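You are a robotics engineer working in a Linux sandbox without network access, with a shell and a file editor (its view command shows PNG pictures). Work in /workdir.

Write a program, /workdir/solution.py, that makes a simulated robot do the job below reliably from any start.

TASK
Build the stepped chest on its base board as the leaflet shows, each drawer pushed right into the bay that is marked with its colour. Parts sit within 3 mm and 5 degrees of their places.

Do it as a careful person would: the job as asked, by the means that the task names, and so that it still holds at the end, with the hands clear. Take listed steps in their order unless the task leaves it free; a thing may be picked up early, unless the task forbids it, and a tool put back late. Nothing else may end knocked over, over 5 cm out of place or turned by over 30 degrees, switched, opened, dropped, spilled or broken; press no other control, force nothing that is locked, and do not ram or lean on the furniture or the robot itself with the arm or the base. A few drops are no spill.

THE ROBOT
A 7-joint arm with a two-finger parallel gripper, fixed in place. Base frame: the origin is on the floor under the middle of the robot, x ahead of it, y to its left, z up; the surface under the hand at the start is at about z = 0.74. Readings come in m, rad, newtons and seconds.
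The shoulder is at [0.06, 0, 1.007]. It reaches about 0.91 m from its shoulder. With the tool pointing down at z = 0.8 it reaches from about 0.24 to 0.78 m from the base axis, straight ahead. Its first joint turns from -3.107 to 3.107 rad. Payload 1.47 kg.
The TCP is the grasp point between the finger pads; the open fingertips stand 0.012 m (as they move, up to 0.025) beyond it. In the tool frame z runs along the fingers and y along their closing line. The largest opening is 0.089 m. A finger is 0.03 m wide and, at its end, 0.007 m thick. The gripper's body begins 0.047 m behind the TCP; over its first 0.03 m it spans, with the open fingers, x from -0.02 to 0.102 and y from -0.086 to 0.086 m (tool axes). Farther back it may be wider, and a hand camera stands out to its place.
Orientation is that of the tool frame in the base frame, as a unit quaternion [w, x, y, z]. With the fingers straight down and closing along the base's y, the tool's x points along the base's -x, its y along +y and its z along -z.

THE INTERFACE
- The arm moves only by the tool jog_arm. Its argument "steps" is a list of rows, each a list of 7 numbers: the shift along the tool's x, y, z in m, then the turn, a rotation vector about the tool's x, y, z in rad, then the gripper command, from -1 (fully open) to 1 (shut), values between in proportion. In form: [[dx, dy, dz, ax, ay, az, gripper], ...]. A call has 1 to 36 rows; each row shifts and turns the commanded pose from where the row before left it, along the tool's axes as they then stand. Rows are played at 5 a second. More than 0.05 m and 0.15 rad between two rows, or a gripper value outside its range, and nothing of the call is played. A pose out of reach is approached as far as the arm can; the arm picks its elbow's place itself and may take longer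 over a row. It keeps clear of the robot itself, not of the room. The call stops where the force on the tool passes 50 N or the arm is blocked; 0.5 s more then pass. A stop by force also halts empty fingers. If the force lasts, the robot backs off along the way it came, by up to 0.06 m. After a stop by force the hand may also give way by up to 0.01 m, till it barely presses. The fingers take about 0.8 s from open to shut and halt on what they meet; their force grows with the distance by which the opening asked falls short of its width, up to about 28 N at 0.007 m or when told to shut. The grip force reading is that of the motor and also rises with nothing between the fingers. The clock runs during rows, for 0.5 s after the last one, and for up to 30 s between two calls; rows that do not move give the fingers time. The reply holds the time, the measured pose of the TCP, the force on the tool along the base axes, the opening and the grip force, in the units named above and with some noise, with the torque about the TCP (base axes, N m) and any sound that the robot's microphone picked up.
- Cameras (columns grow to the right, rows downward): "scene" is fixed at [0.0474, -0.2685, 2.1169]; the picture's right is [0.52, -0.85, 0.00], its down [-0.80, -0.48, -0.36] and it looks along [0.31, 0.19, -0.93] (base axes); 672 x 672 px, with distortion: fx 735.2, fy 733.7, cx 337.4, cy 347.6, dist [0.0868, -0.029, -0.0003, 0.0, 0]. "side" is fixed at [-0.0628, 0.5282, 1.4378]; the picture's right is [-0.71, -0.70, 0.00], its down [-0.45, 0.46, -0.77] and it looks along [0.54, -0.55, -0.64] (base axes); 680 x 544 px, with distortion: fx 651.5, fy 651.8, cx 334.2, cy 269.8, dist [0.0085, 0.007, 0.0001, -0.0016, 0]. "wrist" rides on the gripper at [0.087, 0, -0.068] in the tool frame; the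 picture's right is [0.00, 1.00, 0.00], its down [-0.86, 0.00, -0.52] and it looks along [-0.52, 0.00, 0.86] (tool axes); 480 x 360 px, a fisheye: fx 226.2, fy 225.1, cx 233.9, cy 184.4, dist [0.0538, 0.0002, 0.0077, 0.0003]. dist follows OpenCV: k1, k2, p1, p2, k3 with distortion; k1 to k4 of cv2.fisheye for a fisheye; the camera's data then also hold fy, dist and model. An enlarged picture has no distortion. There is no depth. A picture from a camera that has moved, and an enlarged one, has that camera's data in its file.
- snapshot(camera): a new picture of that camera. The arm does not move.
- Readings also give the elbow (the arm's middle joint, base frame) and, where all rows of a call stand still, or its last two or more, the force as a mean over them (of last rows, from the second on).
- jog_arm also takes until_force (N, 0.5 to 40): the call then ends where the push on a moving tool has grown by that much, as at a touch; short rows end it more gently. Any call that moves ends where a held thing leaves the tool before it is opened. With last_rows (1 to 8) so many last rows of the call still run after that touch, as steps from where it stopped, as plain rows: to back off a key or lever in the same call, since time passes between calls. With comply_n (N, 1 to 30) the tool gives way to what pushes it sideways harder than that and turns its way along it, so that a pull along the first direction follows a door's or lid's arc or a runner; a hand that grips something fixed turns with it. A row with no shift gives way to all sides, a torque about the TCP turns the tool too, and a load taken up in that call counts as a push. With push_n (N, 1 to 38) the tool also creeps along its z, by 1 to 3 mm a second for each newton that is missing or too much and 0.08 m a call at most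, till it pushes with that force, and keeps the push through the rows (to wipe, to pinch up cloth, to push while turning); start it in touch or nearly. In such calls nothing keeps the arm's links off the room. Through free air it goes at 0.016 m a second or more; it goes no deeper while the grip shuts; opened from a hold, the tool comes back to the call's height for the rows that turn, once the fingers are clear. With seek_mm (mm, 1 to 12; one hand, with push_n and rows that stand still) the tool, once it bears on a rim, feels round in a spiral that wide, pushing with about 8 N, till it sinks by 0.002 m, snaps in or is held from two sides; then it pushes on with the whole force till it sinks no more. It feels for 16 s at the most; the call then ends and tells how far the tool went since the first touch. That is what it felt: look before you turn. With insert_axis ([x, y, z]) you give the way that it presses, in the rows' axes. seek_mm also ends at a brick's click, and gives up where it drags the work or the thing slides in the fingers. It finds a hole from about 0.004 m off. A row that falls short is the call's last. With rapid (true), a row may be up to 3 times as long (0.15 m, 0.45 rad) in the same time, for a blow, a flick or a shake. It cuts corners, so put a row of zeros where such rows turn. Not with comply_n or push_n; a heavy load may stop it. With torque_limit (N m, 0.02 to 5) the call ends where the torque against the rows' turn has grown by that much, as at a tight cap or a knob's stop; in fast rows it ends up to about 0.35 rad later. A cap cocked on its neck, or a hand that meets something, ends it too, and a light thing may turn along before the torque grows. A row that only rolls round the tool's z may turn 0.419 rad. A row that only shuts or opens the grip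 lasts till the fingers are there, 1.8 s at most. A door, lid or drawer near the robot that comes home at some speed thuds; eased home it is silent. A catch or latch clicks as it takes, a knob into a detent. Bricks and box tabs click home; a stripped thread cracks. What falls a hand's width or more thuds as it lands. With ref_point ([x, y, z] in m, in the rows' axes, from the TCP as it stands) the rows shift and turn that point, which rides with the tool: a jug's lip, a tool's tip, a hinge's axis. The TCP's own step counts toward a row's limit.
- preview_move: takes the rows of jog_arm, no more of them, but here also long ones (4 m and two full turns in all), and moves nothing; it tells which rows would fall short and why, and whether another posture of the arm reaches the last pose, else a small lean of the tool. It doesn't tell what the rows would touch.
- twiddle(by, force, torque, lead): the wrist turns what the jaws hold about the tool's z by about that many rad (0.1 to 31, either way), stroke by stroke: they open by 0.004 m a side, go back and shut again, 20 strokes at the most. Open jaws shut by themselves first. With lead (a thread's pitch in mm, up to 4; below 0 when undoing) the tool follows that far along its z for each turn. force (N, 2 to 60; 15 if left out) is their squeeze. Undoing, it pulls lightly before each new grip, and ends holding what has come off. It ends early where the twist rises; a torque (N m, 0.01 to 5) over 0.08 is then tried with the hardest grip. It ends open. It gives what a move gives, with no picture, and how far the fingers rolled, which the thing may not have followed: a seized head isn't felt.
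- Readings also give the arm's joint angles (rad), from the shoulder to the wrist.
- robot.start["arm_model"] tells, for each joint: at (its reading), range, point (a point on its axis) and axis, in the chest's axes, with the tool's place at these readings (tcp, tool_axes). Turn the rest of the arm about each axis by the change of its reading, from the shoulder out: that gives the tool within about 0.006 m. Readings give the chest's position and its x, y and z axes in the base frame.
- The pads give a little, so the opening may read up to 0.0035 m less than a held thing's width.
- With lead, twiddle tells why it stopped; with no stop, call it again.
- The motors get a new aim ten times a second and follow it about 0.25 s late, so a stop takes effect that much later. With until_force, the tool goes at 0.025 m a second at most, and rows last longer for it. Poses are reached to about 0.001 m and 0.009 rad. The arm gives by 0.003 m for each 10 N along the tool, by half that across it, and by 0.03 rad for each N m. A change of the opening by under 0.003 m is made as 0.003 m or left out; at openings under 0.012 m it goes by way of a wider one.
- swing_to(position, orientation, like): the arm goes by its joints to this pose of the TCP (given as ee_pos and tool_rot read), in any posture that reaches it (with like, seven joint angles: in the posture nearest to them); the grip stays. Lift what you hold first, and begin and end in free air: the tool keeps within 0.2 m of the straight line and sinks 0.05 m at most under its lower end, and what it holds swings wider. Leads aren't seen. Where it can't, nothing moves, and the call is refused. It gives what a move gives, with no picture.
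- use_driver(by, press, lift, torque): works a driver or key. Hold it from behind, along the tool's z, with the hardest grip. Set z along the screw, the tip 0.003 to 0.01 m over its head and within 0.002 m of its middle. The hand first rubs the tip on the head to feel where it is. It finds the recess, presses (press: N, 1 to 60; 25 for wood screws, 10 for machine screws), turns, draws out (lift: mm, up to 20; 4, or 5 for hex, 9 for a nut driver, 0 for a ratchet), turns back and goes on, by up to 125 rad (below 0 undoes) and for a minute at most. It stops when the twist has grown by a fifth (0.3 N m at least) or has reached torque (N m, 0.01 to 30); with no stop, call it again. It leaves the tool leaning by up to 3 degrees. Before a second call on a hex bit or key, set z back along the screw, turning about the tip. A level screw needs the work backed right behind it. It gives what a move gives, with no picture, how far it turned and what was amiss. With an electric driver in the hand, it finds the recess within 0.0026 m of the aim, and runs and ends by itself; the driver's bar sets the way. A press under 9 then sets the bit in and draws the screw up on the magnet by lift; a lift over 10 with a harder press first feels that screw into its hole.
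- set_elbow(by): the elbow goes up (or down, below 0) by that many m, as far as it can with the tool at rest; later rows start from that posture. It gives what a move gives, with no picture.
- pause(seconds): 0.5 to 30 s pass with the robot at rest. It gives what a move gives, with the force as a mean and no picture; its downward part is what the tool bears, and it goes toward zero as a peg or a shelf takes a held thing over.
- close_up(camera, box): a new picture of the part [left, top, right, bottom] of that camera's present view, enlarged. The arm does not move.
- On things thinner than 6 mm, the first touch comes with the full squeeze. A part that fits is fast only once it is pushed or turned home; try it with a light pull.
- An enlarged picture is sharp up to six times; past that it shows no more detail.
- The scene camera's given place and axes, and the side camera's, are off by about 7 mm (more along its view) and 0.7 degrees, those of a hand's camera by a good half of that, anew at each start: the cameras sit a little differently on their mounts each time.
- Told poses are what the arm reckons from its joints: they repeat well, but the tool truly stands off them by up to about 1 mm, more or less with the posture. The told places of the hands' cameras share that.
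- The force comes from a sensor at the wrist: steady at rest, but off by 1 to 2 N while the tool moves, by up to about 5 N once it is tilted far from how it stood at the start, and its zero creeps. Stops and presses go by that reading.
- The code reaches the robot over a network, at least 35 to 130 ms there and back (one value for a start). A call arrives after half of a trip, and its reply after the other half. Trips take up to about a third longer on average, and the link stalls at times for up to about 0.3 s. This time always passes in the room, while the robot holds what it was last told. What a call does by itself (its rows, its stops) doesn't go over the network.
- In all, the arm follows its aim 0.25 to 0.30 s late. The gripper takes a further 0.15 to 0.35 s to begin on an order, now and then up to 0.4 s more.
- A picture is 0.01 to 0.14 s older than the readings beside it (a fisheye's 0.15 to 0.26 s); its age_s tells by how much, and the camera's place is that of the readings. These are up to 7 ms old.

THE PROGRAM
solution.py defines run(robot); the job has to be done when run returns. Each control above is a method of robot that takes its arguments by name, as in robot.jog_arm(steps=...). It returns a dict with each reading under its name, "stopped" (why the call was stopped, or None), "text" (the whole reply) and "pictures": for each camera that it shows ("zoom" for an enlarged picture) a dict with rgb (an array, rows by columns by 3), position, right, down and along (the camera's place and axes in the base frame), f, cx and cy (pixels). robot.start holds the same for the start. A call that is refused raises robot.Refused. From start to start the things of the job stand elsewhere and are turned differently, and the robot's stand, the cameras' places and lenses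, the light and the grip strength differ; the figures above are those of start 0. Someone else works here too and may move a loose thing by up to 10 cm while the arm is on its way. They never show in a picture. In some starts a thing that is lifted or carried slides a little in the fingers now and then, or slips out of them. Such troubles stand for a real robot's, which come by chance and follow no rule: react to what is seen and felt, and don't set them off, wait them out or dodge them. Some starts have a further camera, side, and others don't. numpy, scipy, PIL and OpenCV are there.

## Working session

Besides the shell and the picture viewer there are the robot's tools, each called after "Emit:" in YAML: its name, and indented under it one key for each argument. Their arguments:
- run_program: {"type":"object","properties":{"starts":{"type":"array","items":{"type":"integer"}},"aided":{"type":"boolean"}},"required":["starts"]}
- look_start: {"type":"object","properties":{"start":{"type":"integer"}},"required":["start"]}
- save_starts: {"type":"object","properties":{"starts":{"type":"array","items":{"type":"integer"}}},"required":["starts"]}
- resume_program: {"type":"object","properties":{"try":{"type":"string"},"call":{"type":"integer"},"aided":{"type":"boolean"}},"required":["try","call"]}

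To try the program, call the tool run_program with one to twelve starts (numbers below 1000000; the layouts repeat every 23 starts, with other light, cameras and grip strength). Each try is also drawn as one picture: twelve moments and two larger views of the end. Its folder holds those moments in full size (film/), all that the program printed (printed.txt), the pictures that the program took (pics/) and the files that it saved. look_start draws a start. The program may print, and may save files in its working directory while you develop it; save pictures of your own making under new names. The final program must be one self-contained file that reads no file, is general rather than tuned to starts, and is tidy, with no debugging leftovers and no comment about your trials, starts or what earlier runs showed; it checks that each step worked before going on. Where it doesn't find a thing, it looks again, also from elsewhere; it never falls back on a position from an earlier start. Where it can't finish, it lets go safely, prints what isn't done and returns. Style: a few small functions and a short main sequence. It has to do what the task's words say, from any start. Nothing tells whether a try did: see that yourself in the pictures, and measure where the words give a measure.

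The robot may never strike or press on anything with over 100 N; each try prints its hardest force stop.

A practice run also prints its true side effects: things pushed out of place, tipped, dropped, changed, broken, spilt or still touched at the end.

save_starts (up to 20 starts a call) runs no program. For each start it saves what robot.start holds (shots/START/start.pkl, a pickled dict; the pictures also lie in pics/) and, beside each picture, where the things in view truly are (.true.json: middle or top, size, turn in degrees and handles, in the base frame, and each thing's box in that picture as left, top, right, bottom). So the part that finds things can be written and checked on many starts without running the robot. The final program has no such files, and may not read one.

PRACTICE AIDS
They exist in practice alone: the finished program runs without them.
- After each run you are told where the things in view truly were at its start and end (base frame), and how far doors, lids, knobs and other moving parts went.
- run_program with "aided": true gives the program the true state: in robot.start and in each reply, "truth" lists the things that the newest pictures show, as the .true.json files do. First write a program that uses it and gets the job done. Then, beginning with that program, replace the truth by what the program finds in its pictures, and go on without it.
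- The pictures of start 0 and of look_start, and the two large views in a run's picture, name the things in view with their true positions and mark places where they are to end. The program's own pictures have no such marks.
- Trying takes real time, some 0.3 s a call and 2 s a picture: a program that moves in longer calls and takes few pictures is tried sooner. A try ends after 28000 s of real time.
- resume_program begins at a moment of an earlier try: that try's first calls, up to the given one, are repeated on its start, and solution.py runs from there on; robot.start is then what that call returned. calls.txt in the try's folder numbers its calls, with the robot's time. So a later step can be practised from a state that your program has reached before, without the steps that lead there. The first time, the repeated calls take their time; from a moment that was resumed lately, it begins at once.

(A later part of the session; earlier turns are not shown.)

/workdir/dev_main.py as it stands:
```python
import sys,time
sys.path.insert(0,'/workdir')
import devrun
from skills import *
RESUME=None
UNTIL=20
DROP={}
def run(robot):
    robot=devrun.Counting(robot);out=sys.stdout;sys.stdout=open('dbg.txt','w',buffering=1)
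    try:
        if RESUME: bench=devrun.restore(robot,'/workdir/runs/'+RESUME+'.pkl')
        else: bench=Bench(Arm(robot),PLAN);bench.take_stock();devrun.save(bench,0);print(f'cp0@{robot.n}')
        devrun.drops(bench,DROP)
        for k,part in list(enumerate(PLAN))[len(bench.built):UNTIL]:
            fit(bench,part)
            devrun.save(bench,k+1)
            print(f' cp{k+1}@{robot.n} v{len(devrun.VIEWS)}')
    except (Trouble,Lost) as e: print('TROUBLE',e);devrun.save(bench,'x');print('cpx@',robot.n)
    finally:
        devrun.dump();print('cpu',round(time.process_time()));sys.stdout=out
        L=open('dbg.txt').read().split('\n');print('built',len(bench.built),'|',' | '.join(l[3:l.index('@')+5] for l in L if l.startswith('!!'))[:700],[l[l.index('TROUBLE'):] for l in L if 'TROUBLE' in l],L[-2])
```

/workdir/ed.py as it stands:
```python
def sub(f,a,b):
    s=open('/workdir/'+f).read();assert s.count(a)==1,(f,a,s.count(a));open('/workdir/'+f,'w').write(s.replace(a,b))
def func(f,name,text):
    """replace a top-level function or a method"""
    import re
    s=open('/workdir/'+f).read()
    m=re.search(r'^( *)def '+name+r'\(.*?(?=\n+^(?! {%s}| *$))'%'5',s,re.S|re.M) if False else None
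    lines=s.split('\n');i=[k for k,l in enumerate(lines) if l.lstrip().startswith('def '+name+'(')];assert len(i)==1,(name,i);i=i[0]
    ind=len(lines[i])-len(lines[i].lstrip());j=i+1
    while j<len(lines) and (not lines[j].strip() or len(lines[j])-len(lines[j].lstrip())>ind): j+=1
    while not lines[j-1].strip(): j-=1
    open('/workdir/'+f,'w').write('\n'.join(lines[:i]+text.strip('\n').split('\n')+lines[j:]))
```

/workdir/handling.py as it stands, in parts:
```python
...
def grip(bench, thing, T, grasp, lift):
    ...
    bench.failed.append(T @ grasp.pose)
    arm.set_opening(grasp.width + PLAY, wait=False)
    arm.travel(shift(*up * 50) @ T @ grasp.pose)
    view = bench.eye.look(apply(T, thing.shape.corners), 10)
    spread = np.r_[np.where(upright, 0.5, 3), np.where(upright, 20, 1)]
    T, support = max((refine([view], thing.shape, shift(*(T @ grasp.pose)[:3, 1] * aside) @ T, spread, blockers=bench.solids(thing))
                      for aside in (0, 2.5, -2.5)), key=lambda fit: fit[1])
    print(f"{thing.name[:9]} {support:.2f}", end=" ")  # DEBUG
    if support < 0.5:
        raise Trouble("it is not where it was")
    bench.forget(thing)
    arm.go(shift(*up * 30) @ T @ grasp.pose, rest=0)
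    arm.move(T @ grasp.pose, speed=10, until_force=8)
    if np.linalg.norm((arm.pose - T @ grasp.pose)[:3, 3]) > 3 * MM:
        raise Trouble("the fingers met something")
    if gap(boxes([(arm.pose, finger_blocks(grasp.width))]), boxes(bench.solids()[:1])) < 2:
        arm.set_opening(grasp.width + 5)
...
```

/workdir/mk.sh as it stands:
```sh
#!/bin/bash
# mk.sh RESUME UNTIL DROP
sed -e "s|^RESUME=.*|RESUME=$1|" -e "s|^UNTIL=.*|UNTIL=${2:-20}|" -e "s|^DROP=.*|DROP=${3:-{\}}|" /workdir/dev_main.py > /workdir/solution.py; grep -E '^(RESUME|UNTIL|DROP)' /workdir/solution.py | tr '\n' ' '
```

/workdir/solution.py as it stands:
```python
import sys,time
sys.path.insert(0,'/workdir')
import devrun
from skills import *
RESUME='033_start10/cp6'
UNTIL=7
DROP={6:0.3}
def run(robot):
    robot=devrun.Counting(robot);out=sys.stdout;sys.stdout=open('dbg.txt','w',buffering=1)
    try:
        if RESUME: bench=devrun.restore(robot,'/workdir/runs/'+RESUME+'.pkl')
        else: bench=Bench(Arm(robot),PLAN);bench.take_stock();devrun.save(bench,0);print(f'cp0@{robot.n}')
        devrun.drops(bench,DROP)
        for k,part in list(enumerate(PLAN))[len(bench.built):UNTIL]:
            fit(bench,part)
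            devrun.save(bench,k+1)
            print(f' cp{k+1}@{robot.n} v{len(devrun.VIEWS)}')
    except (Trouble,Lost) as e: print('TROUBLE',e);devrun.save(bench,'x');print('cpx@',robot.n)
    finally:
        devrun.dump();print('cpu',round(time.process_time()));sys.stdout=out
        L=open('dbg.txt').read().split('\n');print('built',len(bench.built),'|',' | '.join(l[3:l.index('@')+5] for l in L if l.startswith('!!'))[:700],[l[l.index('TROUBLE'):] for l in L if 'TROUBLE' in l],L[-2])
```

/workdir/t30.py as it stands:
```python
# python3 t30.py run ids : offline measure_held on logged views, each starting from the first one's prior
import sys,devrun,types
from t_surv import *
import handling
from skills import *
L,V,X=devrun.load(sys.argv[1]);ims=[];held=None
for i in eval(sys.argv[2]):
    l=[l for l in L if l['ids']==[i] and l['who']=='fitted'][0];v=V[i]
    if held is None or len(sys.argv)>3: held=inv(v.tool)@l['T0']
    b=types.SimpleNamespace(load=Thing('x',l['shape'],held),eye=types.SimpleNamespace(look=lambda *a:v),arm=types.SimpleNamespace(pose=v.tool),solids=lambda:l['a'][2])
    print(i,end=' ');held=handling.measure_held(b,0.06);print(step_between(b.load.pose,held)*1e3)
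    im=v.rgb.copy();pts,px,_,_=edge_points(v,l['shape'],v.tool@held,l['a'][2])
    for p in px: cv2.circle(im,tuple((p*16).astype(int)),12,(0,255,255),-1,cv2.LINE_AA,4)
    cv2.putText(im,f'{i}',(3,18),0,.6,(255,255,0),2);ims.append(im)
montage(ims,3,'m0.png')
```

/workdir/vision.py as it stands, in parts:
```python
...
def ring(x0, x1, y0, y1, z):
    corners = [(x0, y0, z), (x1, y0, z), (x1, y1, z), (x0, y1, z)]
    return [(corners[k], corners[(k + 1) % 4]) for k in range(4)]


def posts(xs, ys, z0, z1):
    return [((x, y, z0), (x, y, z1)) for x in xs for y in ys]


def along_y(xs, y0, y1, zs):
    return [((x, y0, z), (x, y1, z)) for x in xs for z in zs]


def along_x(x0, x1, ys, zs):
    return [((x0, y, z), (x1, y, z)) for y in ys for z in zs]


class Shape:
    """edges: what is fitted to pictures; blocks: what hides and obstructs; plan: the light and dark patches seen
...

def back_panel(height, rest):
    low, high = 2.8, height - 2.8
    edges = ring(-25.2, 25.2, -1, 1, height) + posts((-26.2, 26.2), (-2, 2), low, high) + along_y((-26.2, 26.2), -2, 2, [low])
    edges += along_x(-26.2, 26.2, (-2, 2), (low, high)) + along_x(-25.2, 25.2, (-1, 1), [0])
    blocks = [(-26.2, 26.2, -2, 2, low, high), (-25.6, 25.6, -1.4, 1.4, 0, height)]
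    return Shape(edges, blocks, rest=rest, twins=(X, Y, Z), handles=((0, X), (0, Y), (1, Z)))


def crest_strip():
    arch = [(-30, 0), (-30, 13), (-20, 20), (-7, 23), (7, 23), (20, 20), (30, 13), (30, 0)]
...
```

```bash
cd /workdir && python3 - <<'E'
from ed import *
func('vision.py','back_panel','''
def back_panel(height, rest):
    low, high = 2.8, height - 2.8
    edges = ring(-25.4, 25.4, -1.2, 1.2, height) + posts((-26.2, 26.2), (-2, 2), low, high)
    edges += along_y((-26.2, 26.2), -2, 2, [low]) + along_x(-26.2, 26.2, (-2, 2), (low, high))
    edges += along_x(-25.4, 25.4, (-1.2, 1.2), [0])
    blocks = [(-26.2, 26.2, -2, 2, low, high), (-25.8, 25.8, -1.6, 1.6, 0, height)]
    return Shape(edges, blocks, rest=rest, twins=(X, Y, Z), handles=((0, X), (0, Y), (1, Z)))
''')
sub('handling.py','if support < 0.5:','if support < 0.42:')
E
./mk.sh "'033_start10/cp6'" 7 '{6:0.3}'
```

```text
RESUME='033_start10/cp6' UNTIL=7 DROP={6:0.3} 
```

Emit:
resume_program:
  try: "033_start10"
  call: 199

```text
start 10: the program ran to its end; ended at 524 s after 111 calls; force stops 0; side effects: none; picture: runs/036_start10/film.png
truly, at the start (base frame, m): tall end upright middle [0.741, 0.358, 0.819], turned -110.0 degrees; tall inner upright middle [0.707, 0.262, 0.819], turned -110.0 degrees; medium upright middle [0.758, 0.404, 0.797], turned -110.0 degrees; short upright middle [0.725, 0.311, 0.775], turned -110.0 degrees; tall back panel middle [0.61, -0.2, 0.807], turned -90.0 degrees; medium back panel middle [0.61, -0.13, 0.787], turned -90.0 degrees; short back panel middle [0.61, -0.27, 0.775], turned -90.0 degrees; wide top board middle [0.378, 0.487, 0.764], turned -90.0 degrees; narrow top board middle [0.379, 0.384, 0.764], turned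 -90.0 degrees; narrow top board middle [0.379, 0.291, 0.764], turned -90.0 degrees; crest strip middle [0.61, -0.34, 0.77], turned -90.0 degrees; blue chest drawer middle [0.497, -0.213, 0.758], turned -99.0 degrees; shelf board middle [0.499, 0.487, 0.763], turned -90.0 degrees; blue chest drawer middle [0.342, -0.001, 0.758], turned 54.0 degrees; shelf board middle [0.499, 0.402, 0.763], turned -90.0 degrees; blue chest drawer middle [0.395, -0.346, 0.758], turned 79.0 degrees
truly, at the end (base frame, m): tall end upright middle [0.516, 0.156, 0.819], turned -90.0 degrees; tall inner upright middle [0.515, 0.097, 0.819], turned -90.0 degrees; medium upright middle [0.515, 0.04, 0.797], turned -90.0 degrees; short upright middle [0.515, -0.015, 0.775], turned -90.0 degrees; tall back panel middle [0.553, 0.128, 0.821], turned -90.0 degrees; medium back panel middle [0.552, 0.071, 0.799], turned -90.0 degrees; short back panel middle [0.552, 0.014, 0.777], turned -90.0 degrees; wide top board middle [0.378, 0.487, 0.764], turned -90.0 degrees; narrow top board middle [0.379, 0.384, 0.764], turned -90.0 degrees; narrow top board middle [0.379, 0.291, 0.764], turned -90.0 degrees; crest strip middle [0.609, -0.34, 0.77], turned -90.0 degrees; blue chest drawer middle [0.497, -0.213, 0.758], turned -99.0 degrees; shelf board middle [0.499, 0.487, 0.763], turned -90.0 degrees; blue chest drawer middle [0.342, -0.001, 0.758], turned 54.0 degrees; shelf board middle [0.499, 0.402, 0.763], turned -90.0 degrees; blue chest drawer middle [0.395, -0.346, 0.758], turned 79.0 degrees
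built 7 | short back panel: DROPPED @13 w [] cpu 19
```

```bash
cd /workdir; cat runs/036_start10/dbg.txt | cut -c1-1500
```

```text
short bac 0.80 c20h0 
!! short back panel: DROPPED @13 w0.0 [246.  86.  83.] hunt0 0.75 exam 0.53 0.53 0.56 0.57 0.68 0.34 [244.  88.  26.] [0.0, 0.12, 0.99] exam 0.37 0.36 0.36 0.37 0.30 0.37 [338.  95.  18.] [-0.04, 0.01, 1.0] hunt1 0.78 exam 0.59 0.78 0.79 0.58 0.63 0.40 [244.  85.  27.] [-0.03, -0.01, -1.0] short bac 0.81 c14h0 held 0.84 SLID 0.95 [ 1.2  0.2  2.6  0.3 22.1 -5.8] held 0.98 left 2.2 ok 0.68 0.6  cp7@111 v21
cpu 19
```

```bash
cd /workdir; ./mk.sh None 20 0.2
```

```text
RESUME=None UNTIL=20 DROP=0.2 
```

Emit:
run_program:
  starts: [47,49,54,56]

```text
start 47: the simulator could not run this start; take another

start 49: the simulator could not run this start; take another

start 54: the simulator could not run this start; take another

start 56: the simulator could not run this start; take another
```

```bash
cd /workdir; ls -d runs/03[5-9]* ; ls runs/037* 2>/dev/null | head -20; df -h /workdir | tail -1; free -m | head -2; du -sh runs; head -12 solution.py
```

```text
runs/035_start10
runs/036_start10
runs/037_start47
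runs/037_start49
runs/037_start54
runs/037_start56
runs/037_start47:
cp0.pkl
cp1.pkl
cp10.pkl
cp11.pkl
cp12.pkl
cp13.pkl
cp14.pkl
cp15.pkl
cp16.pkl
cp17.pkl
cp18.pkl
cp19.pkl
cp2.pkl
cp3.pkl
cp4.pkl
cp5.pkl
cp6.pkl
cp7.pkl
cp8.pkl
/dev/vda        252G  6.9G   75G   9% /
               total        used        free      shared  buff/cache   available
Mem:            3984         292        3773          13          85        3691
5.4G	runs
import sys,time
sys.path.insert(0,'/workdir')
import devrun
from skills import *
RESUME=None
UNTIL=20
DROP=0.2
def run(robot):
    robot=devrun.Counting(robot);out=sys.stdout;sys.stdout=open('dbg.txt','w',buffering=1)
    try:
        if RESUME: bench=devrun.restore(robot,'/workdir/runs/'+RESUME+'.pkl')
        else: bench=Bench(Arm(robot),PLAN);bench.take_stock();devrun.save(bench,0);print(f'cp0@{robot.n}')
```

```bash
cd /workdir; for k in 47 49 54 56; do d=runs/037_start$k; echo "== $k: $(ls $d | grep -c '^cp') cps; $(ls $d | grep -v '^cp' | tr '\n' ' ')"; ls -l --time-style=full-iso $d/dbg.txt $d/cp0.pkl | awk '{print $7}' | cut -c1-8 | tr '\n' ' '; wc -l < $d/trace.txt; tail -2 $d/dbg.txt | cut -c1-400; echo; tail -1 $d/trace.txt | cut -c1-160; done
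```

```text
== 47: 20 cps; dbg.txt pics printed.txt solution.py trace.txt 
07:04:52 07:34:12 822
middle ba 0.91 c26h0 held 0.93 held 0.88 push 0.4 [25.  8. 31.] cp18@1106 v170
right bay 0.87 c23h0 held 0.72 SLID 0.92 [ -0.   -0.3  -0.4 -27.4   4.5   3.7] held 0.99 push -0.0 [53. 46. 16.] cp19@1134 v174

1133 jog_arm fit_drawer/push_home/set_opening p[471.2 -87.8 791.7] q0.18 0.09 -0.35 2.63 0.38 0.18 2.62 w69.4 F[ 0.5 -0.4  0.5]  
== 49: 12 cps; dbg.txt pics printed.txt solution.py trace.txt 
07:04:55 07:44:42 811
shelf boa 0.95 
!! shelf board: the fingers met something @1036 w65.3 [-396.  -45.   16.] hunt10 0.90 exam 0.87 0.93 0.93 0.87 0.87 0.79 [-408.   -1.    6.] [0.0, -0.0, 1.0] shelf boa 0.95 c17h0 held 0.75 SLID 0.95 [  0.4  -0.1  -2.2 -57.    1.8  -1.3] held 0.98 push 0.2 ok 0.85 0.5  cp11@1100 v204

1099 jog_arm fit_shelf/push_home/set_opening p[470.8 126.8 817.2] q-0.35 0.04 0.64 2.59 -0.34 0.29 -2.55 w70.0 F[ 0.4 -1.7 -0.9]  
== 54: 14 cps; dbg.txt pics printed.txt solution.py trace.txt 
07:04:50 07:33:58 806
!! left bay drawer: the arm did not arrive (out of reach) @1050 w46.7 [ 173. -188.   26.] c3h20 held 0.22 SLID 0.36 [  -0.1   -5.4    5.1 -105.3    3.    -1.9] SLID 0.46 [  0.   -0.5   9.9 -93.6   2.9  -1.9] SLID 0.99 [  0.1   3.5   7.3 349.6   3.1   0. ] held 1.00 exam 0.82 0.36 0.74 0.40 0.82 0.83 [ 173. -153.    0.] [0.0, 0.01, 1.0] left bay  0.93 c14h40 
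!! left bay drawer: the arm did not arrive (out of reach) @1088 w46.7

1090 jog_arm insert/carry/dropping p[ 327.5 -303.1  785.7] q-0.80 0.09 -0.06 2.60 0.58 0.34 1.75 w46.7 F[ 0.6  0.3 -1.4]  
== 56: 6 cps; dbg.txt pics printed.txt solution.py trace.txt 
07:04:44 07:32:56 700
  restage w52 lean 0.01 0.03 to [-100.  150.  -16.] [ 0. -1.  0.] @912 medium ba 0.83 c13h80 held 0.60 SLID 0.79 [  0.4   0.9  -0.6  16.6  -2.1 -10. ] room -1.7 held 0.83 exam 0.76 0.74 0.75 0.75 0.76 0.73 [-101.  150.  -15.] [-0.05, -1.0, 0.01] 
  restage w52 lean 0.40 1.16 to

983 jog_arm look_around/travel/dropping p[ 577.4 -125.  1070.2] q-0.21 0.02 -0.03 1.78 0.00 1.14 -0.03 w60.5 F[ 0.2 -0.7 -0.2]  
```

```bash
cd /workdir; wc -l core.py vision.py hunt.py bench.py handling.py skills.py; free -m
```

```text
  361 core.py
  363 vision.py
  149 hunt.py
  211 bench.py
  390 handling.py
  234 skills.py
 1708 total
               total        used        free      shared  buff/cache   available
Mem:            3984         292        3773          13          85        3692
Swap:              0           0           0
```

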